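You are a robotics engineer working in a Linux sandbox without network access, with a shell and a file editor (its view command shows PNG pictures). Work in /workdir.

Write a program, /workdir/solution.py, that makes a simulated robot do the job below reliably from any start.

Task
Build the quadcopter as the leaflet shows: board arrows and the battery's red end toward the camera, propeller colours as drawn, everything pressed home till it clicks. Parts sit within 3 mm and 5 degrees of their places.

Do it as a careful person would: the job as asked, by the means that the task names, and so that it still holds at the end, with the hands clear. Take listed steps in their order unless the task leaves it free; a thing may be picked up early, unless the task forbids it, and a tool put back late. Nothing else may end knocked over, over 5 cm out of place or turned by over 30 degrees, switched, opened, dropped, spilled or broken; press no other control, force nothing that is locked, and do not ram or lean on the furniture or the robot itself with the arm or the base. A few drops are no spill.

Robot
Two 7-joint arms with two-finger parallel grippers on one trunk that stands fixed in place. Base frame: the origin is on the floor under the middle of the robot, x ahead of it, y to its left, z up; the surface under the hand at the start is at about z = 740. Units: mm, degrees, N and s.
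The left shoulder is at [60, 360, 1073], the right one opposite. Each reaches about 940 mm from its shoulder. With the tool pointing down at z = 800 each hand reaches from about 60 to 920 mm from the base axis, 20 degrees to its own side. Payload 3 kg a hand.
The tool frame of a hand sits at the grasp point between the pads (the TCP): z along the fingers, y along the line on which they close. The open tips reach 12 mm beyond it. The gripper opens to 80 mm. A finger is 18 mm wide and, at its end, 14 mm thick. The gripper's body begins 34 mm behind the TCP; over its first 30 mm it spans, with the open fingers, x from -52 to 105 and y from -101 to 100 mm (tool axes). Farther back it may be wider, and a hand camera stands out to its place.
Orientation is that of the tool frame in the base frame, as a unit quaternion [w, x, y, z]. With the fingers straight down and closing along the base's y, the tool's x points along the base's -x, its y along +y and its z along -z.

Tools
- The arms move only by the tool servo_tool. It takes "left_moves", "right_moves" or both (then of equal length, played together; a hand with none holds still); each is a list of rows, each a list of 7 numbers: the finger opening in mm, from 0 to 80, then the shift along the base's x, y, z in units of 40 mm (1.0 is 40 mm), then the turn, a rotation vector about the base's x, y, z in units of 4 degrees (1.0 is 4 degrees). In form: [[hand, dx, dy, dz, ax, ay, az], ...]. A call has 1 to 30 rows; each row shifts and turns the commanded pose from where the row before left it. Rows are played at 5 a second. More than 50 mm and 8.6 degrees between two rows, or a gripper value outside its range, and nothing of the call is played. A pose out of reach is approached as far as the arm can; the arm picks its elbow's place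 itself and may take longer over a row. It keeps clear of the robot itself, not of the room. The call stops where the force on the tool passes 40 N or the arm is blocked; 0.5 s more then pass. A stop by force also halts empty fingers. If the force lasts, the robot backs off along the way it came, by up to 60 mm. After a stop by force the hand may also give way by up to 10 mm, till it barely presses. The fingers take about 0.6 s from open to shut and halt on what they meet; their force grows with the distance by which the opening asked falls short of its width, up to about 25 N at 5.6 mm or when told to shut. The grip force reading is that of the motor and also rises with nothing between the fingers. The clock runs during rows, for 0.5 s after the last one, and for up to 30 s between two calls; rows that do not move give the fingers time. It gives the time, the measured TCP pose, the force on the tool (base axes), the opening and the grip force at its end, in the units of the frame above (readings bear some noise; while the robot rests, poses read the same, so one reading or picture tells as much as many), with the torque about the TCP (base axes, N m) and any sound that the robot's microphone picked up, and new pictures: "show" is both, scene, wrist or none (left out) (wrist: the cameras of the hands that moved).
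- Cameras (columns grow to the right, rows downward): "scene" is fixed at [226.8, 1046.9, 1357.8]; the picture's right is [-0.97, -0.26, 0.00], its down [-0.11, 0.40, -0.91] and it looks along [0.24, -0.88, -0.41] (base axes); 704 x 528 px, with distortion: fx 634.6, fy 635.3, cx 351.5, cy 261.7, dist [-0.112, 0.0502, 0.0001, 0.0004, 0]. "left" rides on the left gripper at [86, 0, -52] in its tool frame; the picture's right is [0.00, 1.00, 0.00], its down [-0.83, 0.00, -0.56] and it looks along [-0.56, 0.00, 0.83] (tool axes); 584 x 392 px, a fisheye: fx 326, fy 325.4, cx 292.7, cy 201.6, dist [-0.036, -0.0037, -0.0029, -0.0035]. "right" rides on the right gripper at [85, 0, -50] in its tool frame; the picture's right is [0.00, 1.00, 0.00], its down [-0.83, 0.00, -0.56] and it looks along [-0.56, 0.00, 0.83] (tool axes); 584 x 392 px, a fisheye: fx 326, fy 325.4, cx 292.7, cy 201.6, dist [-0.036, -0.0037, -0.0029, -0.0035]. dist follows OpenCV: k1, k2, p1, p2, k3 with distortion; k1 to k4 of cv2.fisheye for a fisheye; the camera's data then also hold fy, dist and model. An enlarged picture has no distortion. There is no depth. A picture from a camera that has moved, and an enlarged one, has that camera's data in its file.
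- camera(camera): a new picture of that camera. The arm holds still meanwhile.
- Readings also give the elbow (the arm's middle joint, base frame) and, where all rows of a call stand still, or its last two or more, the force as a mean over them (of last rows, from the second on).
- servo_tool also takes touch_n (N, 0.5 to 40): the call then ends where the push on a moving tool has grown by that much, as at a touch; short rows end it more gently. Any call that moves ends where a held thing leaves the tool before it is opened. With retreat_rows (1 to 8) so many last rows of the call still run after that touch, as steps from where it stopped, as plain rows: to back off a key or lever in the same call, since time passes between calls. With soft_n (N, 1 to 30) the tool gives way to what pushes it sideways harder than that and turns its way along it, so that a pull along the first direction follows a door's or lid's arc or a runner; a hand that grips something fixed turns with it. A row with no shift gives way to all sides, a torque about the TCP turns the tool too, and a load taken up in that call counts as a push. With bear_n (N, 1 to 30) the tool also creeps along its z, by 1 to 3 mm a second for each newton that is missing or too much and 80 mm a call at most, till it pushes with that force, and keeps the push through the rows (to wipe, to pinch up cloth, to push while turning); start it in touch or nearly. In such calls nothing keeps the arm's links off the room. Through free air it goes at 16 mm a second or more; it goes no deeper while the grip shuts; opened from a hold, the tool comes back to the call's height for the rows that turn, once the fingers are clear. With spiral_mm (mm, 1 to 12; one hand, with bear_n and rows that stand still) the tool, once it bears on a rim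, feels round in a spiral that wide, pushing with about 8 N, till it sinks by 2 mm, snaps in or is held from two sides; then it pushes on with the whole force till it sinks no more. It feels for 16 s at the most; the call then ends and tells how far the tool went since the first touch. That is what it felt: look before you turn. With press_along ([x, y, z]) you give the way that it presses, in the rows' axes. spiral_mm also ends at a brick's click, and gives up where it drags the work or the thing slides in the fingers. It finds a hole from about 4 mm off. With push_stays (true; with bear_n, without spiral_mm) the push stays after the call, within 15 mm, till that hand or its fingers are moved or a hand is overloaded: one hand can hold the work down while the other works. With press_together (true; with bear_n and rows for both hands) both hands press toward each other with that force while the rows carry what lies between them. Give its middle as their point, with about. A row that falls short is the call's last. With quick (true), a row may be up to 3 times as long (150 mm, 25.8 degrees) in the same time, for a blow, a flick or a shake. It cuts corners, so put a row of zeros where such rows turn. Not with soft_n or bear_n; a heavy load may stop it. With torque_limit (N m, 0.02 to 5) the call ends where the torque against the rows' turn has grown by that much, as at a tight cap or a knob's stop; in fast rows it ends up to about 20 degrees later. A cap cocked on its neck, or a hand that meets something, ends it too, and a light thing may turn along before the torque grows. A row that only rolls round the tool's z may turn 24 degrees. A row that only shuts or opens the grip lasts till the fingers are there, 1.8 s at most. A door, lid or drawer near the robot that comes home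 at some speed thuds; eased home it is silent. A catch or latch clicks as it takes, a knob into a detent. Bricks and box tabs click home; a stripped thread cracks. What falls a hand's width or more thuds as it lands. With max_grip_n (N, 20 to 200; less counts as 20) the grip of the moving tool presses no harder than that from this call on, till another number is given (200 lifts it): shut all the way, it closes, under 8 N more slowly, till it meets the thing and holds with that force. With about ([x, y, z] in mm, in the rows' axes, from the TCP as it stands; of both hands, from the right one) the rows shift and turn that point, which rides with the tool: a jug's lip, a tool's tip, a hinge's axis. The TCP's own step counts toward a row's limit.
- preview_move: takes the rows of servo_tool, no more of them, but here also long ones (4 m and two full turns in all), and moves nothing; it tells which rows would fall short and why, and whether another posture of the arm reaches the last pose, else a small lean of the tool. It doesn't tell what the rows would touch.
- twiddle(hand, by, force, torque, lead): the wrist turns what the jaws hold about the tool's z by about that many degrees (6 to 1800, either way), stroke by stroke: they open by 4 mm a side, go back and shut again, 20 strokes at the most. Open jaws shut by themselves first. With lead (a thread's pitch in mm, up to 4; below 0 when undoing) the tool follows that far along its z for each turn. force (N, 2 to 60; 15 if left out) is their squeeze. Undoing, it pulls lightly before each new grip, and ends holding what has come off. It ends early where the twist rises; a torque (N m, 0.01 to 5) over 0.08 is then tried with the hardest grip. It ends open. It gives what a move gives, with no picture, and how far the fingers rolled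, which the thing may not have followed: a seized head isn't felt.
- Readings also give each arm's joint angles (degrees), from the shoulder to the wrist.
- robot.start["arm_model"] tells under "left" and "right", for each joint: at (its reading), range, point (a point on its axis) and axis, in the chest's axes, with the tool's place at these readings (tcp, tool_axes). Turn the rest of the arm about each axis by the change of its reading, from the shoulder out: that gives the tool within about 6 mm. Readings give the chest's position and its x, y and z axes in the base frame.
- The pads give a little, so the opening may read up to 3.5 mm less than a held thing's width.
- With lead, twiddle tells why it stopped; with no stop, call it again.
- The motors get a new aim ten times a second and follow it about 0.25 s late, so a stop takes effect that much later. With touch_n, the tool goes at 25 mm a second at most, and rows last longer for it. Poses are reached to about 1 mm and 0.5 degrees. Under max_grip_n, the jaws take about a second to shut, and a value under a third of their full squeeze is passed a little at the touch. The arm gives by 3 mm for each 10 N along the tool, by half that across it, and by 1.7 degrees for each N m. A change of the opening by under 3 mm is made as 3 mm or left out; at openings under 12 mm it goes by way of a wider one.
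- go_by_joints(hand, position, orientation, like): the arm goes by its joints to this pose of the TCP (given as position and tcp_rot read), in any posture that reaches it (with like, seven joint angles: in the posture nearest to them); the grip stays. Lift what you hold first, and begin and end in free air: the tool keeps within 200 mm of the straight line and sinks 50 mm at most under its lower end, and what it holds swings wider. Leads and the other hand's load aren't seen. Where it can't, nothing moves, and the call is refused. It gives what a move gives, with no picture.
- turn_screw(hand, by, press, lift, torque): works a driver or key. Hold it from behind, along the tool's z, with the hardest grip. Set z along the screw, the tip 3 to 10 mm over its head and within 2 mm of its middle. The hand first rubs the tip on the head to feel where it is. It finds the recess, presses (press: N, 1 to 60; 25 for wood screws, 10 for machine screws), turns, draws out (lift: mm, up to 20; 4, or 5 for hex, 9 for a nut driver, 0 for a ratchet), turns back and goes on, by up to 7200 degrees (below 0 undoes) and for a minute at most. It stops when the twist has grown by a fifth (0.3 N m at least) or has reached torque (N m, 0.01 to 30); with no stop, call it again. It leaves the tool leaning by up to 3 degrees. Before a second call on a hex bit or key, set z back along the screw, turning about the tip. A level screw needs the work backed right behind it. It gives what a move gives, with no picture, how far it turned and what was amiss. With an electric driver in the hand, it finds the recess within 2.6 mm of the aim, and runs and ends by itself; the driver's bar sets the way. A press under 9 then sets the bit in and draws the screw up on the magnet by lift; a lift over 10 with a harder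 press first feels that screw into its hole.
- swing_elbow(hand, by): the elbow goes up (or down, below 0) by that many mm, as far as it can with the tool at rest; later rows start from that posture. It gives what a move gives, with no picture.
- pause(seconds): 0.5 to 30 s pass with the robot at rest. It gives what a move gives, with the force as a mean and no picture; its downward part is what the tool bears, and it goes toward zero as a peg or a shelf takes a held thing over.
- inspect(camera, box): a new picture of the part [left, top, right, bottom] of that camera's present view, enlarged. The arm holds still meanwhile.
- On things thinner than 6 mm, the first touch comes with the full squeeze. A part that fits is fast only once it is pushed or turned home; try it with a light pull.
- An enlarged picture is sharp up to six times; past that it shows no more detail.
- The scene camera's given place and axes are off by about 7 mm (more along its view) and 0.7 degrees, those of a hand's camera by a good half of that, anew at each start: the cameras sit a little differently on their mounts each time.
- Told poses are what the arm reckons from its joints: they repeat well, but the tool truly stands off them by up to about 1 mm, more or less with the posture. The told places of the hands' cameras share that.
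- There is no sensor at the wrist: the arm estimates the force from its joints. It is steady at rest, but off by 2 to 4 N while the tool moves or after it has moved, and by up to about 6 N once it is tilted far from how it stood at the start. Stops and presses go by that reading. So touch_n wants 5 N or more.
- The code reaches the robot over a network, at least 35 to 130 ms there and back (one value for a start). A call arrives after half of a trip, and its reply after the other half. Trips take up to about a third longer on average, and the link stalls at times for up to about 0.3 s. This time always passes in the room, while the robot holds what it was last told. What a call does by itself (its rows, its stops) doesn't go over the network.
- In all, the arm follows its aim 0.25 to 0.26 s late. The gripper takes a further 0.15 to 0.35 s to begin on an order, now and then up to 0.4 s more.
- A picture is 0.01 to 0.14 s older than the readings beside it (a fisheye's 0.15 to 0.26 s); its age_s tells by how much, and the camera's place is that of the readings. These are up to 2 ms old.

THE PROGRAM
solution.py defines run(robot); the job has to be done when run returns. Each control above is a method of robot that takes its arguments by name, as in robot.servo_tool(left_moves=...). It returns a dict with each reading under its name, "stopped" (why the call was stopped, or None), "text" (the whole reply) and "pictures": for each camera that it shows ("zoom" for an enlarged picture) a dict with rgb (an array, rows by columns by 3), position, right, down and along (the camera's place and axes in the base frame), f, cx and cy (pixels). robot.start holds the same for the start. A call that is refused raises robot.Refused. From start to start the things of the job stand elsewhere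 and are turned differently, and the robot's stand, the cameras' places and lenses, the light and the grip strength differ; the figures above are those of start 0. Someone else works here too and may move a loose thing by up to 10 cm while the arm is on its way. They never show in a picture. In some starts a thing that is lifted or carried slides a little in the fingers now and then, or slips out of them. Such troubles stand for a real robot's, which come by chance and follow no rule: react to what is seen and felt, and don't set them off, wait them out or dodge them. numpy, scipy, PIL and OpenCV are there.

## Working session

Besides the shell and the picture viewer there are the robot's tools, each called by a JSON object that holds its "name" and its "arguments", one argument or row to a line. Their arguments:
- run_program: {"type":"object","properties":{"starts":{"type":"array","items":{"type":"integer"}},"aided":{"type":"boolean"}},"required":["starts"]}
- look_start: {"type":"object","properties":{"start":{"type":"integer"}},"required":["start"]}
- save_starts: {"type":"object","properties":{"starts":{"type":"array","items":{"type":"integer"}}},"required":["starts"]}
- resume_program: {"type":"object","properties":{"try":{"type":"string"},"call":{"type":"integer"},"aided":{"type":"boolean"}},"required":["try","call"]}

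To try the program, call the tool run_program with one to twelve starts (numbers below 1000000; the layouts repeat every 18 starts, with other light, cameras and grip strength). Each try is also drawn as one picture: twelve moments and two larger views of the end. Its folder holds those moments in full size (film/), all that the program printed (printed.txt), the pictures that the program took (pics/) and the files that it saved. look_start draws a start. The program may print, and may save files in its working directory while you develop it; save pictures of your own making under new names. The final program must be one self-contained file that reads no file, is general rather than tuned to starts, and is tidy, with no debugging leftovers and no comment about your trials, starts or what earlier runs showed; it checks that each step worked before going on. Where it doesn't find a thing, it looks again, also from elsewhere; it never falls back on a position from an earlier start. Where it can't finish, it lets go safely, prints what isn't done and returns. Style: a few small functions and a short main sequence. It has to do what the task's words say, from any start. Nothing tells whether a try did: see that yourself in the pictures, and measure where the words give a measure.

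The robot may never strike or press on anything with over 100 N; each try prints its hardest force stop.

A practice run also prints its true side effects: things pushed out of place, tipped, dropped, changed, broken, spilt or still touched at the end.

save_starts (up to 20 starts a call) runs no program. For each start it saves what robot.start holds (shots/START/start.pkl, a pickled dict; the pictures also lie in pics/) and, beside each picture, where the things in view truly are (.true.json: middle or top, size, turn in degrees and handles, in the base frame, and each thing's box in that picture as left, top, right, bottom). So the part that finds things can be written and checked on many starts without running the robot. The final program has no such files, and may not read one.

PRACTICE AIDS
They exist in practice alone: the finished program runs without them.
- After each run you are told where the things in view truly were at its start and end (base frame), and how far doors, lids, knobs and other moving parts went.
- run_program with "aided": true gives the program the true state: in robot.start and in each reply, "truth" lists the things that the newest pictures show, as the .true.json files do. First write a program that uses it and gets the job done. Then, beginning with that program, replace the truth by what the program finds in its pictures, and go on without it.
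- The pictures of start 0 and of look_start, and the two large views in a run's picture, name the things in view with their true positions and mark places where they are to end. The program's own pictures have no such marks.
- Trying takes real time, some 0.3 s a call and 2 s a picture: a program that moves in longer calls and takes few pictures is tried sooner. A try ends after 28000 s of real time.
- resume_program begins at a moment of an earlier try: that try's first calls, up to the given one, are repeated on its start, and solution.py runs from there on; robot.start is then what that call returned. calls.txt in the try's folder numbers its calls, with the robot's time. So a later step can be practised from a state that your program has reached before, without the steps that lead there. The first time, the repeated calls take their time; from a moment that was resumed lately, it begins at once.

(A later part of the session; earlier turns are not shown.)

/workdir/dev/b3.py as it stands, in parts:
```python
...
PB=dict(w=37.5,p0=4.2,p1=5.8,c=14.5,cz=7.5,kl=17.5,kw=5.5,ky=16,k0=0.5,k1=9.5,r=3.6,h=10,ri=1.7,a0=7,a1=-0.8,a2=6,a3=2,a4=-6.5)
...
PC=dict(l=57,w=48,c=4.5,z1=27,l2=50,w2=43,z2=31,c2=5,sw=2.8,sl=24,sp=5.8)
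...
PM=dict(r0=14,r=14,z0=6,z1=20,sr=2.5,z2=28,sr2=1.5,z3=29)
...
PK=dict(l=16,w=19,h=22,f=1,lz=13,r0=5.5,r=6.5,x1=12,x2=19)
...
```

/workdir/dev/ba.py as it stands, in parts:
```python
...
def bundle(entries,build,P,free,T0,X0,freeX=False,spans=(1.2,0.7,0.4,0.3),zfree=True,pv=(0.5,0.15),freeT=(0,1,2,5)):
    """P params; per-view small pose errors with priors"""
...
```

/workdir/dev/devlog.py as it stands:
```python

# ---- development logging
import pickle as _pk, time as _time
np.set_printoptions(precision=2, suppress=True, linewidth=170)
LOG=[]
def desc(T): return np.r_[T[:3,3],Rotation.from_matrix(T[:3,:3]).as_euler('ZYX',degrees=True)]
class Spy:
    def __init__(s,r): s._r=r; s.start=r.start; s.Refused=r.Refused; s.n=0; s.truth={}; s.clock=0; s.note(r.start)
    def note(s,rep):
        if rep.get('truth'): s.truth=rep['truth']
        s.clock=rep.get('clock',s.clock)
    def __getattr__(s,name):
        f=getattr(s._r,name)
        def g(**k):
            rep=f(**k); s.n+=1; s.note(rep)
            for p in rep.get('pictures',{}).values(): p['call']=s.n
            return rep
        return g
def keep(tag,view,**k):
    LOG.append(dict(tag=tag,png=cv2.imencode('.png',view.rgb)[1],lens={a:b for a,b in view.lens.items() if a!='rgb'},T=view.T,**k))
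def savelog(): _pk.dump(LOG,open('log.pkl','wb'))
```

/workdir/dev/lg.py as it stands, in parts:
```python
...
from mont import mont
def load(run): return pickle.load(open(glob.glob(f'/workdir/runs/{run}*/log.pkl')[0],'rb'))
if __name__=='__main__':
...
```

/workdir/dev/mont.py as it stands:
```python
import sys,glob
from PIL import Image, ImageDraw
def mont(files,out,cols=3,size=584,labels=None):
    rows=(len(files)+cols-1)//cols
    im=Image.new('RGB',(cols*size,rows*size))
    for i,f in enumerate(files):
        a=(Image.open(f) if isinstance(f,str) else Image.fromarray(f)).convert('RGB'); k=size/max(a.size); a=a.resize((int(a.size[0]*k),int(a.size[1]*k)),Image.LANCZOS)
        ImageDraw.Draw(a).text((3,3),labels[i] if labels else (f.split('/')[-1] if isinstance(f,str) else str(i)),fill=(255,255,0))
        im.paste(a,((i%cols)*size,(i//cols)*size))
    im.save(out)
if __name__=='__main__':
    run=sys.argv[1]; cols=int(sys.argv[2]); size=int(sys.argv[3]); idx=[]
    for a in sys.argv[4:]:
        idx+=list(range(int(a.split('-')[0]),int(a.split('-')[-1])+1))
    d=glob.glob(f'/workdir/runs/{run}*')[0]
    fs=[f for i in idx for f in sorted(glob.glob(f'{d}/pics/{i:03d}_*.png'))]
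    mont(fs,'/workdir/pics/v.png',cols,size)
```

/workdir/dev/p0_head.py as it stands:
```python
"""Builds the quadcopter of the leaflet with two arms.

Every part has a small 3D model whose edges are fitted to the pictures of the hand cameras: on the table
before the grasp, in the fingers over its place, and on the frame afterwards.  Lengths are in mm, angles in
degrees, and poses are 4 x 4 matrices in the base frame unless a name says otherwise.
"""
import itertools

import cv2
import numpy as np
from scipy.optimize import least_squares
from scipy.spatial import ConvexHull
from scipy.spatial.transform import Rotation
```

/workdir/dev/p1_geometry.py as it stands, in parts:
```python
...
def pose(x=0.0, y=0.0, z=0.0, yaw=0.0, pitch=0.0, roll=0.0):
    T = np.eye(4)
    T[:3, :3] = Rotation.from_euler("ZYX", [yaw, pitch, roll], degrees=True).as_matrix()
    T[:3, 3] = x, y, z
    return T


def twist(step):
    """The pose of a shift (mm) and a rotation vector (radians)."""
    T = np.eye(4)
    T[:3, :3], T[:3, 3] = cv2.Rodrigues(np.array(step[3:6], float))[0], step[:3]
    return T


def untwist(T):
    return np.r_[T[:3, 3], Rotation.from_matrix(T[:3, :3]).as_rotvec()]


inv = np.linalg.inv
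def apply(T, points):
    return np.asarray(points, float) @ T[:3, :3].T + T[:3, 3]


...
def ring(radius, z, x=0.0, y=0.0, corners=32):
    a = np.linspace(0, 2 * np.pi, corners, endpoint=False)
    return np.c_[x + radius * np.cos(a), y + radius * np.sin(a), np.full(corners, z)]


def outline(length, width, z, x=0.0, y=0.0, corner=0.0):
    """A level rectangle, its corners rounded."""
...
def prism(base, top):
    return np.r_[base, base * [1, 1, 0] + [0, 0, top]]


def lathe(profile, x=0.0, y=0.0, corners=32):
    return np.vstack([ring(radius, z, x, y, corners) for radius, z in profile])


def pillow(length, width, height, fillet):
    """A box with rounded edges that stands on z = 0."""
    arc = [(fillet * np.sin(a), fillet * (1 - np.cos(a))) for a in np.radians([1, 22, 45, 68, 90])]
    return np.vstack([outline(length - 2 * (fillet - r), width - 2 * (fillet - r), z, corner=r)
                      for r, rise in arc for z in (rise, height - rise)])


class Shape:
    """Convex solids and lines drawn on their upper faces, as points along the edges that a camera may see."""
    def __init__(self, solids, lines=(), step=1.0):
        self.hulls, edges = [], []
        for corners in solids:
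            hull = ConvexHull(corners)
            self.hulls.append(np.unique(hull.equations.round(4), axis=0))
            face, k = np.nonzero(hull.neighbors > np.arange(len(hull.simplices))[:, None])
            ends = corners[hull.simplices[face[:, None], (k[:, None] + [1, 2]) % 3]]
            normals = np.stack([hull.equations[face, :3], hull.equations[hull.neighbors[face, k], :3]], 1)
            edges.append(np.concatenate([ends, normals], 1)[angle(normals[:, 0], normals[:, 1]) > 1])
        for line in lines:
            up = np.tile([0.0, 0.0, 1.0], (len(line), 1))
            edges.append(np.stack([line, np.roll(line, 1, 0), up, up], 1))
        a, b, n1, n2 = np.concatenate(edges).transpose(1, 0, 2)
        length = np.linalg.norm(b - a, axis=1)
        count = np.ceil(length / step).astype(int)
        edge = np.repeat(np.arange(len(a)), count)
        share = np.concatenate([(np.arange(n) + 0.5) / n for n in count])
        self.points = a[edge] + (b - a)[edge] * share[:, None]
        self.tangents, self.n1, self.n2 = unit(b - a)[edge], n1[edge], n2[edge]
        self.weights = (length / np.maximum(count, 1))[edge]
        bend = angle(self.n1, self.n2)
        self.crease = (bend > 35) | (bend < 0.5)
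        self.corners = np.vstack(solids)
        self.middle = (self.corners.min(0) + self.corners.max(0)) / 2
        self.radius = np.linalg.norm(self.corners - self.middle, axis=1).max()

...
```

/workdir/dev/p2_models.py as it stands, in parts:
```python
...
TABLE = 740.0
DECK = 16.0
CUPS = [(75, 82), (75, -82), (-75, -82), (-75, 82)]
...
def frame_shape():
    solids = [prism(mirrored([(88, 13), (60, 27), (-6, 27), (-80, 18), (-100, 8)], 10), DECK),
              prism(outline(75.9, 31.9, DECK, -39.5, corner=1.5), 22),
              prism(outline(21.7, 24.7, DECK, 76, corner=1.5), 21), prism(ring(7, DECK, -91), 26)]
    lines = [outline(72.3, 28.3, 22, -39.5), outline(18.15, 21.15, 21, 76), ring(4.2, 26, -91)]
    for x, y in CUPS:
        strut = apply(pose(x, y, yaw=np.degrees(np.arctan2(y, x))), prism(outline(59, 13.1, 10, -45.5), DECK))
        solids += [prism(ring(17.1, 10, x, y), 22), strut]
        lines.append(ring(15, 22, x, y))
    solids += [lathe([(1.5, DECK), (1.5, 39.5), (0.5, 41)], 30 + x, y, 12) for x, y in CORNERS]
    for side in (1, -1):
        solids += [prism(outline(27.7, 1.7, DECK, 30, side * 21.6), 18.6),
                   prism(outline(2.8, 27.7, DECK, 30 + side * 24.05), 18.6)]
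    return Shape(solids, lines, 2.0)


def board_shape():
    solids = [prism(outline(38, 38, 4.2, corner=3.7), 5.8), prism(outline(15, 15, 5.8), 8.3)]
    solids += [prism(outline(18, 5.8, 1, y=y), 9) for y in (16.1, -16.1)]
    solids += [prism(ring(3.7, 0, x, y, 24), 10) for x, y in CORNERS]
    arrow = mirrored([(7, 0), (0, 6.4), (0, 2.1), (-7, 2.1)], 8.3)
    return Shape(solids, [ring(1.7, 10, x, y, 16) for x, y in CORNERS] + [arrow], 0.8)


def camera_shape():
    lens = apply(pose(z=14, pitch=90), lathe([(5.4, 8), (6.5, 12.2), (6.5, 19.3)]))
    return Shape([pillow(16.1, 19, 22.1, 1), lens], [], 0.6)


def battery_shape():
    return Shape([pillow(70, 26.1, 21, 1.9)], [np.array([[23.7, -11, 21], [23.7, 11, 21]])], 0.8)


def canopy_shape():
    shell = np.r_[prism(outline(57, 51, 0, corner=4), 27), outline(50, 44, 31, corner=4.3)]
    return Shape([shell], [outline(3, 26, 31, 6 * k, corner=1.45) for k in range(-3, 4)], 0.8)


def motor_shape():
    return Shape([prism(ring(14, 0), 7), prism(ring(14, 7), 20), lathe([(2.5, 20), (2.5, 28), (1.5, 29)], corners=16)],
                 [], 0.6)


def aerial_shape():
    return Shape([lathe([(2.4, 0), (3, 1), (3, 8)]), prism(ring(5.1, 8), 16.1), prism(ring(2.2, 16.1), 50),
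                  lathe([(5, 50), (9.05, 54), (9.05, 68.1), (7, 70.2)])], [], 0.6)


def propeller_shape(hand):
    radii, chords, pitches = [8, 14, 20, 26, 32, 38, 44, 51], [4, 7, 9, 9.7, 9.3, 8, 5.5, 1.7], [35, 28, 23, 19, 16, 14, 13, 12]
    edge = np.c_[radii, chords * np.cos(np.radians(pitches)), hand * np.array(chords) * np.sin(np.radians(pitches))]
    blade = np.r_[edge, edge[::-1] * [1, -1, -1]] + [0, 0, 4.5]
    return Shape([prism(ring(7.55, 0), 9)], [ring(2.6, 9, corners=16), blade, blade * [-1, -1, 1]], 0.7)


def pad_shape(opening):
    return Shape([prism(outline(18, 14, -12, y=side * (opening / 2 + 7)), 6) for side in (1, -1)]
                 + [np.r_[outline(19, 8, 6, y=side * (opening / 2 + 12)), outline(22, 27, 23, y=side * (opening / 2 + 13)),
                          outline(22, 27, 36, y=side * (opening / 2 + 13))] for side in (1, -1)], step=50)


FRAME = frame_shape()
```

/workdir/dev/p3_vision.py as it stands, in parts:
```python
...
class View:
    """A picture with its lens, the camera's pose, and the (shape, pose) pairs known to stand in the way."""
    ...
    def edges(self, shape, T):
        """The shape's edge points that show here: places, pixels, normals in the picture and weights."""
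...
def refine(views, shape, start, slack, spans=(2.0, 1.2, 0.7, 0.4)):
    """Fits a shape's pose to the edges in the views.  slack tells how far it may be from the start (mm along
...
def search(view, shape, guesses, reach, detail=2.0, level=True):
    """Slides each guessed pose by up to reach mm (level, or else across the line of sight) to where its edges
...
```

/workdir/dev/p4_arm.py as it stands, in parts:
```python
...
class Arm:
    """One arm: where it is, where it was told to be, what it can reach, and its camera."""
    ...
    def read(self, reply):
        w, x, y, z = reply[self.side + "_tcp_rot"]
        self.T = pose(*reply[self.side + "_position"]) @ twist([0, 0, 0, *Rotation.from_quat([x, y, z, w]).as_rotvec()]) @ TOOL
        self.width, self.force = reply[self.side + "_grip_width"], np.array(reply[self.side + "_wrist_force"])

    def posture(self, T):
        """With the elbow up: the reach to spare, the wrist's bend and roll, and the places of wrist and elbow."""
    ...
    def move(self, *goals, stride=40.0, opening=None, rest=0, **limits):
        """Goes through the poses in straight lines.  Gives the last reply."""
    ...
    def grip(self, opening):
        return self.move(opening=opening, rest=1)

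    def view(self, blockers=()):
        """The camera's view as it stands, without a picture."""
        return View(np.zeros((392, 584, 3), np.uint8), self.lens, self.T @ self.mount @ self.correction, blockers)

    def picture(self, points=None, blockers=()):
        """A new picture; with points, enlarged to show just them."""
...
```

```bash
cd /workdir/dev; cat > core.py <<'E'
import glob,pickle,os
for f in ['p0_head','p1_geometry','p2_models','p3_vision','p4_arm']: exec(open(f'/workdir/dev/{f}.py').read())
np.set_printoptions(precision=2, suppress=True, linewidth=170)
told=camera_pose
def load(run):
    L=pickle.load(open(glob.glob(f'/workdir/runs/{run}*/log.pkl')[0],'rb'))
    for e in L:
        if 'png' in e: e['pic']=dict(e['lens'],rgb=cv2.imdecode(e['png'],1)); e['view']=View(e['pic']['rgb'],e['lens'],e['T'])
    return L
def draw(view,items,k=1,crop=None):
    im=cv2.resize(view.rgb,None,fx=k,fy=k,interpolation=cv2.INTER_CUBIC)
    for shape,T in items:
        _,px,_,_=view.edges(shape,T)
        for p in (px+0.5)*k-0.5: cv2.circle(im,(int(round(p[0]*8)),int(round(p[1]*8))),int(5*k),(255,0,255),-1,cv2.LINE_AA,3)
    return im
def desc(T):
    e=Rotation.from_matrix(T[:3,:3]).as_euler('ZYX',degrees=True); return np.r_[T[:3,3],e]
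from mont import mont
E
cat > c1.py <<'E'
from core import *
import time
def solve(told_poses,seen,F):
    marks=np.array([(x,y,22.) for x,y in CUPS]+[(0,0,120)])
    def res(v):
        G=F@twist([v[6],v[7],v[8],0,0,v[9]])
        return np.r_[np.concatenate([(apply(c@twist(v[:6])@s,marks)-apply(G,marks)).ravel() for c,s in zip(told_poses,seen)]),2*(G[2,3]-TABLE),0.05*v[:3]]
    r=least_squares(res,np.zeros(10),loss='soft_l1',f_scale=0.7,x_scale=[1,1,1,.005,.005,.005,1,1,1,.01]); v=r.x
    return twist(v[:6]),F@twist([v[6],v[7],v[8],0,0,v[9]]),np.sqrt(np.mean(r.fun**2))
if __name__=='__main__':
  L=load('006'); out={}
  for side in ('left','right'):
    E=[e for e in L if e['tag']=='calib' and e['side']==side]; f=E[0]['true']; F=pose(*f['centre'][:2],740,f['yaw'])@pose(4); seen=[]
    for e in E:
        t=time.time(); v=e['view']; sc,T=search(v,FRAME,[F@pose(yaw=a) for a in (-2,0,2)],12,1.0)[0]; t1=time.time()
        T,q=refine([v],FRAME,T,[5,5,5,2,2,2],(3,2,1.2,0.7,0.5)); print(side,round(sc,2),desc(T),round(q,2),round(t1-t,2),round(time.time()-t1,2)); seen.append(inv(v.T)@T)
    X,G,r=solve([e['T'] for e in E],seen,F); print(untwist(X)*[1,1,1,57.3,57.3,57.3],desc(G),r); out[side]=X
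  pickle.dump(out,open('X7.pkl','wb'))
E
python3 c1.py
cat > b4.py <<'E'
from b3 import *
XR=pickle.load(open('X7.pkl','rb'))['right']
def prop(p,hand):
    g=G(p); R=[8,12,17,23,29,35,41,46,50.8]
    a=np.array([[r,p[f'ya{i}'],hand*p[f'za{i}']] for i,r in enumerate(R)]); b=np.array([[r,-p[f'yb{i}'],-hand*p[f'zb{i}']] for i,r in enumerate(R)])
    a[-1,0]=b[-1,0]=g.tip
    bl=np.r_[a,b[::-1]]+[0,0,g.zc]
    return Shape([prism(ring(g.r,0),g.h)],[ring(g.ri,g.h,corners=16),bl,bl*[-1,-1,1]],0.5)
PP=dict(r=7.55,h=9,ri=2.55,zc=4.5,tip=50.8)
for i,(c,b) in enumerate(zip([4,6.2,8.2,9.5,9.7,8.8,6.8,4.3,1.7],[35,31,26,21,18,15,13,12,12])):
    for s in 'ab': PP[f'y{s}{i}']=c*np.cos(np.radians(b)); PP[f'z{s}{i}']=c*np.sin(np.radians(b))
if __name__=='__main__':
  ims=[]
  PB.update(w=38,c=15,cz=8.3,kl=18,kw=5.8,ky=16.1,k0=1,k1=9,r=3.7); PC.update(w=51,w2=44,sl=26,sp=6,sw=3)
  for name,b,P,idx,T0,fix in [('green',board,PB,range(0,4),pose(452,-18,740,57),[]),('purple',board,PB,range(4,8),pose(416,-89,740,112),[]),
   ('canopy',canopy,PC,range(12,16),pose(598,-303,740,-21),[]),('motor',motor,PM,range(16,19),pose(525,-331,740),[]),
   ('camera',camera,PK,range(19,23),pose(804,-101,740,58)@pose(-5.5),[]),
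   ('orange',lambda p:prop(p,1),PP,range(8,12),pose(525,-104,764,-85),['zc']),('orange',lambda p:prop(p,-1),PP,range(8,12),pose(525,-104,764,-85),['zc']),('blue',lambda p:prop(p,-1),PP,range(8,12),pose(580,-103,764,-86),['zc']),('blue',lambda p:prop(p,1),PP,range(8,12),pose(580,-103,764,-86),['zc'])]:
    e=[E[i] for i in idx]; V=[View(x['pic']['rgb'],x['pic'],told(x['pic'])@XR) for x in e]
    T,q=refine(V,b(P),T0,[2,2,1,.1,.1,2],(1.5,1.2,1,0.7,0.5)); print('==',name,desc(T),q)
    if q<0.3: continue
    Q,T,X,V=bundle(e,b,P,[k for k in P if k not in fix],T,XR,False,spans=(1.0,0.8,0.6,0.4,0.25),pv=(0.3,0.07))
    ims+=[draw(V[i],[(b(Q),T)],1) for i in ((1,-1) if name in('green','canopy') else (2,3) if name in('orange','blue') else ())]
  mont(ims,'../pics/v.png',4,480)
E
python3 b4.py | grep -v '^ \[\|^view'
```

```text
left 0.66 [609.55 115.13 742.36 166.71   0.64  -0.09] 0.83 0.08 0.15
left 0.69 [608.84 117.57 742.47 166.57   0.21  -0.49] 0.84 0.06 0.15
left 0.66 [608.21 115.13 742.95 166.76   0.49   0.08] 0.86 0.06 0.14
left 0.7 [606.37 114.63 742.67 166.74   0.15   0.46] 0.89 0.06 0.14
[ 0.94 -0.76  1.03  0.5  -0.14 -0.04] [607.26 116.33 740.1  166.65   0.     0.  ] 0.1612617249253938
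right 0.7 [605.64 115.23 738.62 166.4   -0.04  -0.19] 0.8 0.06 0.15
right 0.68 [605.04 117.68 737.08 166.56   0.06  -0.15] 0.83 0.06 0.15
right 0.68 [606.54 116.24 736.89 166.41  -0.19  -0.12] 0.83 0.06 0.14
right 0.68 [608.44 116.05 737.24 166.36  -0.13  -0.06] 0.79 0.06 0.14
[ 0.93  3.31 -1.12  0.07 -0.09 -0.1 ] [606.97 117.24 740.01 166.47   0.     0.  ] 0.2440900736900175
== green [451.65 -18.03 740.27  57.25   0.01   0.04] 0.8542985568063813
{'w': 38.08, 'p0': 4.06, 'p1': 5.74, 'c': 14.78, 'cz': 8.29, 'kl': 17.93, 'kw': 5.71, 'ky': 16.08, 'k0': 1.0, 'k1': 8.75, 'r': 3.7, 'h': 9.96, 'ri': 1.7, 'a0': 8.61, 'a1': -0.11, 'a2': 6.45, 'a3': 2.13, 'a4': -6.47}
T [451.83 -18.01 739.89  57.25   0.01   0.04] X [ 0.93  3.31 -1.12  0.07 -0.09 -0.1 ]
== purple [415.48 -88.7  740.18 112.28  -0.     0.03] 0.8501473724182418
{'w': 38.12, 'p0': 4.12, 'p1': 5.75, 'c': 14.98, 'cz': 8.28, 'kl': 18.12, 'kw': 5.84, 'ky': 16.14, 'k0': 1.05, 'k1': 8.79, 'r': 3.69, 'h': 9.94, 'ri': 1.7, 'a0': 8.61, 'a1': -0.1, 'a2': 6.46, 'a3': 2.11, 'a4': -6.48}
T [415.47 -88.54 739.9  112.31  -0.     0.03] X [ 0.93  3.31 -1.12  0.07 -0.09 -0.1 ]
== canopy [ 597.87 -303.16  740.35  -20.95   -0.08    0.01] 0.6470401947563713
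{'l': 56.9, 'w': 50.94, 'c': 4.11, 'z1': 25.74, 'l2': 50.83, 'w2': 44.87, 'z2': 30.82, 'c2': 4.95, 'sw': 2.73, 'sl': 25.69, 'sp': 5.98}
T [ 597.9  -303.25  740.8   -20.79   -0.08    0.01] X [ 0.93  3.31 -1.12  0.07 -0.09 -0.1 ]
== motor [ 524.8  -331.04  740.33    0.26    0.02    0.  ] 0.6629484152363545
{'r0': 13.74, 'r': 13.77, 'z0': 6.91, 'z1': 19.39, 'sr': 2.43, 'z2': 27.24, 'sr2': 1.46, 'z3': 28.47}
T [ 524.76 -331.04  741.07    3.15    0.02    0.  ] X [ 0.93  3.31 -1.12  0.07 -0.09 -0.1 ]
== camera [ 800.55 -105.18  740.01   57.55   -0.01    0.  ] 0.700253502429224
{'l': 15.82, 'w': 18.82, 'h': 21.94, 'f': 1.13, 'lz': 13.8, 'r0': 5.32, 'r': 6.43, 'x1': 12.19, 'x2': 19.01}
T [ 800.24 -105.18  740.15   57.77   -0.01    0.  ] X [ 0.93  3.31 -1.12  0.07 -0.09 -0.1 ]
== orange [ 524.7  -103.62  764.17  -86.23   -0.     -0.01] 0.5387645406384373
{'r': 7.53, 'h': 9.02, 'ri': 2.51, 'tip': 50.53, 'ya0': 5.03, 'za0': 2.48, 'yb0': 4.15, 'zb0': 2.09, 'ya1': 6.98, 'za1': 3.21, 'yb1': 5.77, 'zb1': 2.73, 'ya2': 8.75, 'za2': 3.65, 'yb2': 7.23, 'zb2': 3.22, 'ya3': 9.89, 'za3': 3.75, 'yb3': 8.22, 'zb3': 3.39, 'ya4': 9.78, 'za4': 3.34, 'yb4': 8.38, 'zb4': 3.09, 'ya5': 8.49, 'za5': 2.63, 'yb5': 7.76, 'zb5': 2.38, 'ya6': 6.11, 'za6': 1.87, 'yb6': 6.48, 'zb6': 1.59, 'ya7': 3.33, 'za7': 1.31, 'yb7': 5.14, 'zb7': 0.91, 'ya8': 0.28, 'za8': 0.68, 'yb8': 1.81, 'zb8': 0.44}
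T [ 524.72 -103.69  764.18  -87.55   -0.     -0.01] X [ 0.93  3.31 -1.12  0.07 -0.09 -0.1 ]
== orange [ 524.71 -103.62  764.13  -84.93   -0.     -0.01] 0.4107008879073953
{'r': 7.52, 'h': 9.1, 'ri': 2.51, 'tip': 50.09, 'ya0': 3.83, 'za0': 2.67, 'yb0': 3.77, 'zb0': 2.22, 'ya1': 5.58, 'za1': 3.1, 'yb1': 5.46, 'zb1': 3.17, 'ya2': 7.07, 'za2': 3.63, 'yb2': 7.0, 'zb2': 3.56, 'ya3': 9.02, 'za3': 3.57, 'yb3': 8.1, 'zb3': 3.25, 'ya4': 9.77, 'za4': 2.5, 'yb4': 8.68, 'zb4': 2.98, 'ya5': 8.25, 'za5': 2.16, 'yb5': 8.87, 'zb5': 2.25, 'ya6': 6.9, 'za6': 1.46, 'yb6': 7.22, 'zb6': 1.61, 'ya7': 3.64, 'za7': 1.29, 'yb7': 3.99, 'zb7': 0.95, 'ya8': 1.49, 'za8': 0.85, 'yb8': 1.65, 'zb8': 0.5}
T [ 524.7  -103.68  764.02  -85.13   -0.     -0.01] X [ 0.93  3.31 -1.12  0.07 -0.09 -0.1 ]
== blue [ 579.53 -102.84  764.19  -84.56    0.     -0.01] 0.5388633726016129
{'r': 7.56, 'h': 9.04, 'ri': 2.46, 'tip': 51.08, 'ya0': 4.11, 'za0': 2.13, 'yb0': 5.06, 'zb0': 2.53, 'ya1': 5.74, 'za1': 2.73, 'yb1': 7.05, 'zb1': 3.16, 'ya2': 7.17, 'za2': 3.22, 'yb2': 8.86, 'zb2': 3.66, 'ya3': 8.19, 'za3': 3.37, 'yb3': 9.97, 'zb3': 3.75, 'ya4': 8.34, 'za4': 3.05, 'yb4': 9.87, 'zb4': 3.33, 'ya5': 7.69, 'za5': 2.39, 'yb5': 8.6, 'zb5': 2.59, 'ya6': 6.39, 'za6': 1.49, 'yb6': 6.22, 'zb6': 1.8, 'ya7': 5.03, 'za7': 0.75, 'yb7': 3.49, 'zb7': 1.19, 'ya8': 2.46, 'za8': 0.41, 'yb8': 0.32, 'zb8': 0.38}
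T [ 579.55 -102.77  763.99  -83.41    0.     -0.01] X [ 0.93  3.31 -1.12  0.07 -0.09 -0.1 ]
== blue [ 579.53 -102.81  764.19  -84.69    0.02    0.01] 0.4284768367171536
{'r': 7.55, 'h': 9.13, 'ri': 2.46, 'tip': 50.89, 'ya0': 3.79, 'za0': 2.01, 'yb0': 3.39, 'zb0': 2.28, 'ya1': 5.14, 'za1': 3.36, 'yb1': 6.02, 'zb1': 3.07, 'ya2': 7.95, 'za2': 3.6, 'yb2': 7.81, 'zb2': 3.75, 'ya3': 8.95, 'za3': 3.25, 'yb3': 9.07, 'zb3': 3.28, 'ya4': 9.05, 'za4': 2.97, 'yb4': 9.03, 'zb4': 3.06, 'ya5': 8.35, 'za5': 1.88, 'yb5': 9.01, 'zb5': 2.06, 'ya6': 6.34, 'za6': 1.19, 'yb6': 6.54, 'zb6': 1.48, 'ya7': 4.33, 'za7': 0.52, 'yb7': 4.55, 'zb7': 0.43, 'ya8': 2.07, 'za8': 1.23, 'yb8': 1.14, 'zb8': 0.46}
T [ 579.56 -102.76  763.97  -84.12    0.02    0.01] X [ 0.93  3.31 -1.12  0.07 -0.09 -0.1 ]
```

View /workdir/pics/v.png

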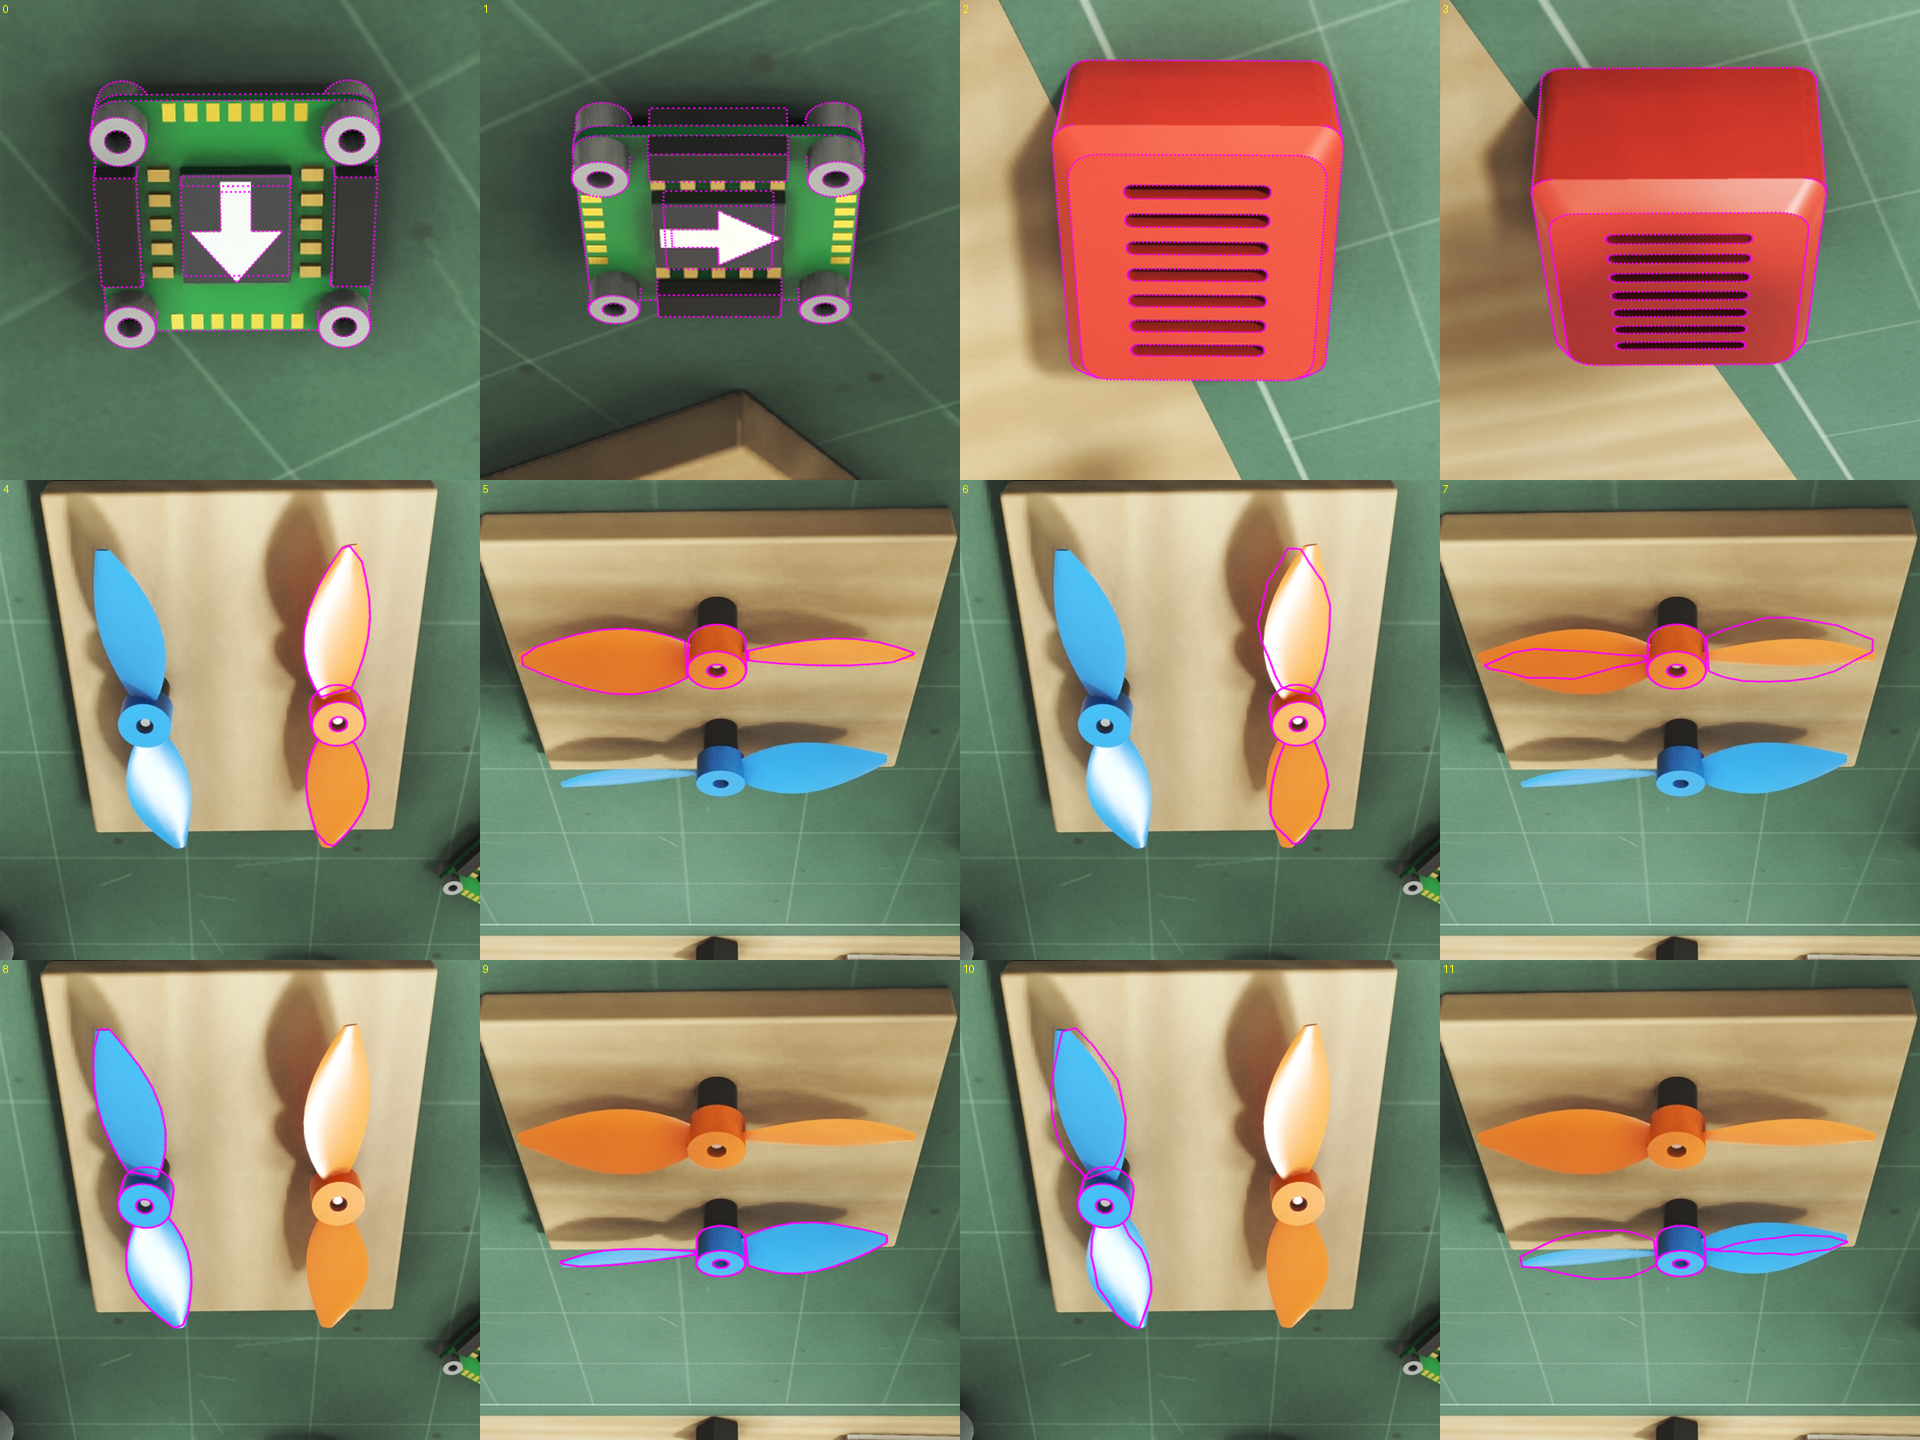

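```bash
cd /workdir/dev; python3 - <<'E'
import re
s=open('p1_geometry.py').read()
s=s.replace("        self.hulls, edges = [], []\n","        self.solids, self.lines, self.hulls, edges = solids, list(lines), [], []\n")
s=s.replace("(bend > 35)","(bend > 27)").replace("self.corners = np.vstack(solids)","self.corners = np.vstack([*solids, *lines])")
open('p1_geometry.py','w').write(s)
s=open('p2_models.py').read()
s=s.replace("30 + x, y, 12)","30 + x, y, 16)")
s=s.replace("prism(outline(38, 38, 4.2, corner=3.7), 5.8), prism(outline(15, 15, 5.8), 8.3)","prism(outline(38, 38, 4.15, corner=3.7), 5.8), prism(outline(18, 15, 5.8), 8.3)")
s=s.replace("prism(outline(18, 5.8, 1, y=y), 9)","prism(outline(18, 5.8, 1, y=y), 8.8)")
s=s.replace("[(7, 0), (0, 6.4), (0, 2.1), (-7, 2.1)]","[(8.6, 0), (-0.1, 6.45), (-0.1, 2.1), (-8.1, 2.1)]")
s=s.replace("corner=4), 27), outline(50, 44, 31, corner=4.3)]","corner=4.1), 26), outline(51, 45, 31, corner=5)]").replace("outline(3, 26, 31, 6 * k, corner=1.45)","outline(2.75, 25.75, 31, 6 * k, corner=1.35)")
s=s.replace("[(5.4, 8), (6.5, 12.2), (6.5, 19.3)]","[(5.4, 8), (6.5, 12.2), (6.5, 19.1)]").replace("pillow(16.1, 19, 22.1, 1)","pillow(16, 19, 22, 1.1)")
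a=s.index("def propeller_shape"); b=s.index("def pad_shape")
s=s[:a]+'''def propeller_shape(hand):
    radii = [8, 12, 17, 23, 29, 35, 41, 46, 50.7]
    upper = [radii, [4.7, 6.5, 8.05, 8.9, 8.5, 7, 4.35, 1.4, -2], [7, 7.7, 8.15, 8.25, 7.8, 7.1, 6.35, 5.75, 5]]
    lower = [radii, [-4.5, -6.3, -7.95, -9.25, -9.65, -9.3, -8.25, -7.1, -4.5], [2.4, 1.8, 1.3, 1.1, 1.4, 2.1, 2.95, 3.65, 4.1]]
    blade = np.r_[np.transpose(upper), np.transpose(lower)[::-1]] * [1, hand, 1]
    return Shape([prism(ring(7.53, 0), 9)], [ring(2.5, 9, corners=16), blade, blade * [-1, -1, 1]], 0.7)


'''+s[b:]
s+='''
class Part:
    """A part: its shape, its seat on the frame, how it is held, and where it is (T; None while unknown).

    holds: (point, yaw of the hand, width); tip: how far the finger tips stay over its underside;
    entry: how far over its seat it first meets something; turns: the yaws that look alike."""

    def __init__(self, name, shape, seat, holds, tip, entry, turns=(0,)):
        self.name, self.shape, self.seat, self.holds = name, shape, seat, holds
        self.tip, self.entry, self.turns = tip, entry, turns
        self.T, self.home = None, False


def kit():
    """The parts in the leaflet's order."""
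    board, motor, round_ = board_shape(), motor_shape(), range(0, 360, 15)
    parts = [Part("green board", board, pose(30, 0, DECK), [((0, 0, 5), 0, 38)], 3.4, 25),
             Part("purple board", board, pose(30, 0, DECK + 10), [((0, 0, 5), 0, 38)], 2.0, 15),
             Part("camera", camera_shape(), pose(76, 0, DECK), [((0, 0, 11), 0, 19)], 6.5, 5),
             Part("battery", battery_shape(), pose(-39.5, 0, DECK), [((0, 0, 10), 0, 26)], 7.5, 6),
             Part("canopy", canopy_shape(), pose(30, 0, DECK), [((0, 0, 15), 0, 51)], 7.5, 25, (0, 180))]
    parts += [Part("motor", motor, pose(x, y, DECK), [((0, 0, 10), 0, 28)], 7.5, 6, round_) for x, y in CUPS]
    parts += [Part("aerial", aerial_shape(), pose(-91, 0, 18), [((0, 0, 61), 0, 18)], 1.5, 8, round_)]
    for (x, y), (colour, hand) in zip(CUPS, [("orange", 1), ("blue", -1)] * 2):
        parts.append(Part(colour + " propeller", propeller_shape(hand), pose(x, y, DECK + 20),
                          [((0, 0, 4.5), 0, 15)], 1.2, 9, (0, 180)))
    return parts

'''
open('p2_models.py','w').write(s)
E
cat > p5_room.py <<'E'

# ---------------------------------------------------------------- keeping clear of things

def sheet(x, y, z, step=4.0):
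    """Points on a box given by its (low, high) ranges: its underside and its four sides."""
    axes = [np.linspace(low, high, int((high - low) / step) + 2) for low, high in (x, y, z)]
    grid = np.stack(np.meshgrid(*axes), -1).reshape(-1, 3)
    return grid[np.isin(grid[:, 0], x) | np.isin(grid[:, 1], y) | (grid[:, 2] == z[0])]


FINGER = np.vstack([sheet((-9, 9), (0, 15), (-9, 6), 3), sheet((-6.5, 6.5), (0, 15), (-12, -11), 3),
                    sheet((-11, 11), (4, 22), (8, 14)), sheet((-12, 12), (0, 29), (20, 30))])
BODY = np.vstack([sheet((-22, 22), (-104, 104), (31, 40), 8), sheet((-34, 34), (-106, 106), (55, 110), 14),
                  sheet((24, 55), (-17, 17), (38, 78), 8), sheet((-92, -72), (-17, 17), (31, 40), 8),
                  sheet((-108, -30), (-17, 17), (46, 76), 8), sheet((-50, 50), (-85, 85), (110, 160), 25),
                  sheet((-55, 55), (-55, 55), (160, 290), 28)])
JOINT = lathe([(35, -50), (55, -28), (62, 0)], corners=10)


def hand_points(opening):
    finger = FINGER + [0, opening / 2, 0]
    return np.vstack([finger, finger * [1, -1, 1], BODY])


class Relief:
    """The height of whatever stands on the table, in cells of 1 mm."""
    CORNER, SIZE = np.array([150, -900]), (1100, 1700)

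    def __init__(self, solids):
        self.heights = np.full(self.SIZE, TABLE, np.float32)
        for solid in sorted(solids, key=lambda solid: solid[:, 2].max()):
            footprint = cv2.convexHull(np.round(solid[:, 1::-1] - self.CORNER[::-1]).astype(np.int32))
            cv2.fillConvexPoly(self.heights, footprint, float(solid[:, 2].max()))
        self.heights = cv2.dilate(self.heights, np.ones((3, 3)))

    def clearance(self, points):
        """How far the points could sink before one of them meets something."""
        cells = np.clip(np.round(points[:, :2] - self.CORNER).astype(int), 0, np.array(self.SIZE) - 1)
        return np.min(points[:, 2] - self.heights[cells[:, 0], cells[:, 1]])

    def clearance_of(self, arm, T, points):
        """The same for an arm's pose with the points that ride on its hand."""
        wrist, elbow = arm.posture(T)[3:]
        forearm = [JOINT + wrist + (elbow - wrist) * share for share in (0, 0.2, 0.4)]
        return self.clearance(np.vstack([apply(T, points), *forearm]))


def solids_at(shape, T):
    return [apply(T, solid) for solid in shape.solids + shape.lines]

E
cat > e5.py <<'E'
def ball(c,r): return np.asarray(c)+r*np.r_[np.eye(3),-np.eye(3),[[.7,.7,0],[.7,-.7,0],[-.7,.7,0],[-.7,-.7,0]]]
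def around(shape,T,m): return np.vstack([apply(T,shape.corners)+d for d in m*np.r_[np.eye(3),-np.eye(3)]])
def run(robot):
    robot=Spy(robot); L,R=arms=[Arm(robot,'left'),Arm(robot,'right')]
    L.correction=twist([0.94,-0.76,1.03,*np.radians([0.5,-0.14,-0.04])]); R.correction=twist([0.93,3.31,-1.12,*np.radians([0.07,-0.09,-0.1])])
    home=lambda a: pose(330,a.sign*370,1150,0)
    for a in arms: a.move(pose(*a.T[:2,3],1120),home(a))
    P=kit(); W=dict(F=pose(607.1,116.7,740,166.6)); done=[]
    def built():
        return Shape(FRAME.solids+[apply(p.seat,s) for p in done for s in p.shape.solids],FRAME.lines+[apply(p.seat,s) for p in done for s in p.shape.lines],1.5)
    def say(tag,a,r,goal):
        extra=[l for l in r['text'].split('\n') if not l.startswith(('left','right','chest','clock'))]
        print('   ',tag,'d',a.T[:3,3]-goal[:3,3],'F',a.force,'w',a.width,r['stopped'],extra,[k for k in r if k not in robot.start and not k.startswith(('left','right'))])
    def job(a,p,T,G,turn=0,lift=50):
        print('==',p.name); w=p.holds[0][2]
        H=T@G; a.move(pose(z=120)@H,pose(z=45)@H,opening=w+12,rest=1)
        v=a.picture(around(p.shape,T,10)); sc,T=search(v,p.shape,[T@pose(yaw=y) for y in(-3,0,3)],6)[0]; T,q=refine([v],p.shape,T,[3,3,.5,.2,.2,3] if p.name!='aerial' else [3,3,3,3,3,.01]); keep('pick '+p.name,v,fit=T,hand=a.T,width=a.width); print('   found',round(sc,2),round(q,2),desc(T))
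        H=T@G; a.move(pose(z=20)@H); r=a.move(H,touch_n=10,rest=1); say('down',a,r,H); r=a.grip(0); say('shut',a,r,H); G=inv(T)@a.T
        goal=W['F']@p.seat@pose(yaw=turn)@G; up=lambda T:pose(z=860-T[2,3])@T
        a.move(up(H),up(goal),pose(z=p.entry+20)@goal,rest=1); B=built()
        for k in range(2):
            T0=a.T@inv(G); v=a.picture(around(p.shape,T0,6)); T0=a.T@inv(G); T,q=refine([v],p.shape,T0,[2,2,2,2,2,2],(2,1.2,.7,.4,.25)); keep('held '+p.name,v,fit=T,hand=a.T,width=a.width,start=T0); print('   held',round(q,2),desc(inv(T0)@T)); G=inv(T)@a.T
            v=a.picture(apply(W['F'],B.corners),[(p.shape,T)]); F,q=refine([v],B,W['F'],[3,3,.7,.2,.2,2],(3,2,1.2,.7,.5)); keep('frame',v,fit=F,hand=a.T,width=a.width,done=len(done)); print('   frame',round(q,2),desc(F)); W['F']=F
            S=W['F']@p.seat@pose(yaw=turn); goal=S@G
            if k==0: r=a.move(pose(z=p.entry+5)@goal,rest=1); say('hover',a,r,goal)
        a.move(pose(z=p.entry+2)@goal); r=a.move(pose(z=3)@goal,touch_n=8,rest=2); say('in',a,r,goal)
        for z in (2,1,0,-1,-2,-3.5,-5,-7,-9):
            r=a.move(pose(z=z)@goal,rest=2); say(f'z{z}',a,r,goal)
            if r['stopped'] or a.force[2]>28: break
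        r=a.move(pose(z=0)@goal,rest=1); say('back',a,r,goal)
        r=a.grip(w+8); say('open',a,r,goal); a.move(pose(z=40)@goal,rest=1)
        v=a.picture(around(p.shape,S,25)); F,q=refine([v],B,W['F'],[2,2,.7,.2,.2,1]); T,q2=refine([View(v.rgb,v.lens,v.T,v.blockers+[(B,F)])],p.shape,S,[1,1,2,1,1,2]); keep('seated '+p.name,v,fit=T,hand=a.T,width=a.width); print('   seated',round(q,2),round(q2,2),desc(inv(F@p.seat@pose(yaw=turn))@T))
        done.append(p); a.move(pose(z=120)@goal)
    g=lambda p,yaw,t=0: pose(z=p.tip+12,yaw=yaw)
    job(L,P[0],pose(451.8,-18,740,57.3),g(P[0],180))
    job(L,P[1],pose(415.5,-88.6,740,112.3),g(P[1],180))
    job(L,P[3],pose(522.7,302.5,740,169),g(P[3],180))
    job(L,P[5],pose(398,117,740,0),g(P[5],0),180)
    savelog()
E
cat p0_head.py p1_geometry.py p2_models.py p3_vision.py p4_arm.py p5_room.py devlog.py e5.py > ../solution.py; python3 ../solution.py
```

```text
(no output)
```

{"name": "run_program", "arguments": {
  "starts": [7],
  "aided": true
}}

```text
start 7: the program ran to its end; ended at 128 s after 106 calls; force stops 2, the hardest at 44 N; side effects: none; picture: runs/007_start7/film.png
truly, at the start (base frame, mm): quadcopter frame middle [611.0, 116.0, 760.0], turned 167.0 degrees; green motor board middle [452.0, -18.0, 745.0], turned 57.0 degrees; purple flight board middle [416.0, -89.0, 745.0], turned 112.0 degrees; black camera middle [804.0, -101.0, 751.0], turned 58.0 degrees; yellow flight battery middle [523.0, 303.0, 750.0], turned 169.0 degrees; red canopy middle [598.0, -303.0, 755.0], turned -21.0 degrees; white aerial middle [775.0, 187.0, 747.0], turned -11.0 degrees; quadcopter motor middle [398.0, 117.0, 754.0], turned 39.0 degrees; quadcopter motor middle [391.0, 278.0, 754.0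], turned 152.0 degrees; quadcopter motor middle [525.0, -331.0, 754.0], turned -64.0 degrees; quadcopter motor middle [447.0, 283.0, 754.0], turned -134.0 degrees; orange propeller middle [525.0, -104.0, 768.0], turned -85.0 degrees; orange propeller middle [631.0, 375.0, 768.0], turned -108.0 degrees; blue propeller middle [580.0, -103.0, 768.0], turned -86.0 degrees; blue propeller middle [684.0, 363.0, 768.0], turned -105.0 degrees; short peg board middle [553.0, -103.0, 755.0], turned -89.0 degrees
truly, at the end (base frame, mm): quadcopter frame middle [610.0, 115.0, 760.0], turned 166.0 degrees; green motor board middle [577.0, 123.0, 761.0], turned 166.0 degrees; purple flight board middle [577.0, 123.0, 771.0], turned 166.0 degrees; black camera middle [804.0, -101.0, 751.0], turned 58.0 degrees; yellow flight battery middle [645.0, 107.0, 767.0], turned 166.0 degrees; red canopy middle [598.0, -303.0, 755.0], turned -21.0 degrees; white aerial middle [775.0, 187.0, 747.0], turned -11.0 degrees; quadcopter motor middle [514.0, 55.0, 772.0], turned 23.0 degrees; quadcopter motor middle [391.0, 278.0, 754.0], turned 152.0 degrees; quadcopter motor middle [525.0, -331.0, 754.0], turned -64.0 degrees; quadcopter motor middle [447.0, 283.0, 754.0], turned -134.0 degrees; orange propeller middle [525.0, -104.0, 768.0], turned -85.0 degrees; orange propeller middle [631.0, 375.0, 768.0], turned -108.0 degrees; blue propeller middle [580.0, -103.0, 768.0], turned -86.0 degrees; blue propeller middle [684.0, 363.0, 768.0], turned -105.0 degrees; short peg board middle [553.0, -103.0, 755.0], turned -89.0 degrees
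98.79 117.44 739.12   0.22  -0.06  -0.05]
    down d [-0.37 -0.75 -0.02] F [-0.1 -1.2  1.3] w 40.3 None ['stops so far: 1, the hardest at 40 N'] ['stops so far']
    shut d [-0.07 -0.75 -0.02] F [ 0.  -1.4  1.2] w 26.3 None ['stops so far: 1, the hardest at 40 N'] ['stops so far']
   held 0.9 [ 1.98 -0.95  0.15  0.09 -0.56  0.77]
   frame 0.86 [607.05 116.01 740.23 166.63  -0.01   0.03]
    hover d [ 0.17 -0.16 10.66] F [ 0.2 -1.4 -0.1] w 26.3 None ['stops so far: 1, the hardest at 40 N'] ['stops so far']
   held 0.88 [ 0.05 -0.02 -0.05  0.04 -0.02 -0.04]
   frame 0.84 [607.44 116.06 740.26 166.63   0.01   0.01]
    in d [ 0.45 -0.13  4.14] F [-0.2 -3.   3.5] w 26.3 None ['stops so far: 1, the hardest at 40 N'] ['stops so far']
    z2 d [ 0.55 -0.13  4.14] F [-1.7 -1.5  6.3] w 26.3 None ['stops so far: 1, the hardest at 40 N'] ['stops so far']
    z1 d [ 0.55 -0.23  4.04] F [-0.3 -1.6  8. ] w 26.3 None ['stops so far: 1, the hardest at 40 N'] ['stops so far']
    z0 d [ 0.95 -0.53  3.24] F [-0.2 -1.9 10.1] w 26.3 None ['stops so far: 1, the hardest at 40 N'] ['stops so far']
    z-1 d [1.15 0.37 0.04] F [ 1.9 -1.5  7.3] w 26.3 None ['stops so far: 1, the hardest at 40 N'] ['stops so far']
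    z-2 d [ 1.05  0.17 -0.26] F [ 1.9 -1.3  9.1] w 26.3 None ['stops so far: 1, the hardest at 40 N'] ['stops so far']
    z-3.5 d [ 1.05  0.37 -0.66] F [ 0.2 -0.1 13.4] w 26.3 None ['stops so far: 1, the hardest at 40 N'] ['stops so far']
    z-5 d [ 0.95  0.27 -1.16] F [-0.8  2.6 17.4] w 26.6 None ['heard: snap', 'stops so far: 1, the hardest at 40 N'] ['heard', 'stops so far']
    z-7 d [ 0.95  0.17 -1.16] F [-2.   3.1 23.2] w 26.6 None ['stops so far: 1, the hardest at 40 N'] ['stops so far']
    z-9 d [ 1.75 -0.23 -0.06] F [-0.3 -2.8  4.3] w 26.3 stopped in row 2 (left hand): the force on the tool passed its limit at 44 N (the readings are from after the stop); the commanded pose is now the measured one ['heard: pop', 'stops so far: 2, the hardest at 44 N', 'stopped in row 2 (left hand): the force on the tool passed its limit at 44 N (the readings are from after the stop); the commanded pose is now the measured one'] ['heard', 'stops so far', 'stopped in row 2 (left hand)']
    back d [ 0.55 -0.23 -0.26] F [ 1.5 -2.1  6.4] w 26.3 None ['stops so far: 2, the hardest at 44 N'] ['stops so far']
    open d [ 0.55 -0.13 -0.16] F [ 0.2 -2.   1.9] w 36.3 None ['stops so far: 2, the hardest at 44 N'] ['stops so far']
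   seated 0.82 0.96 [ 1.43  0.09 -0.06  0.7  -0.57 -0.05]
```

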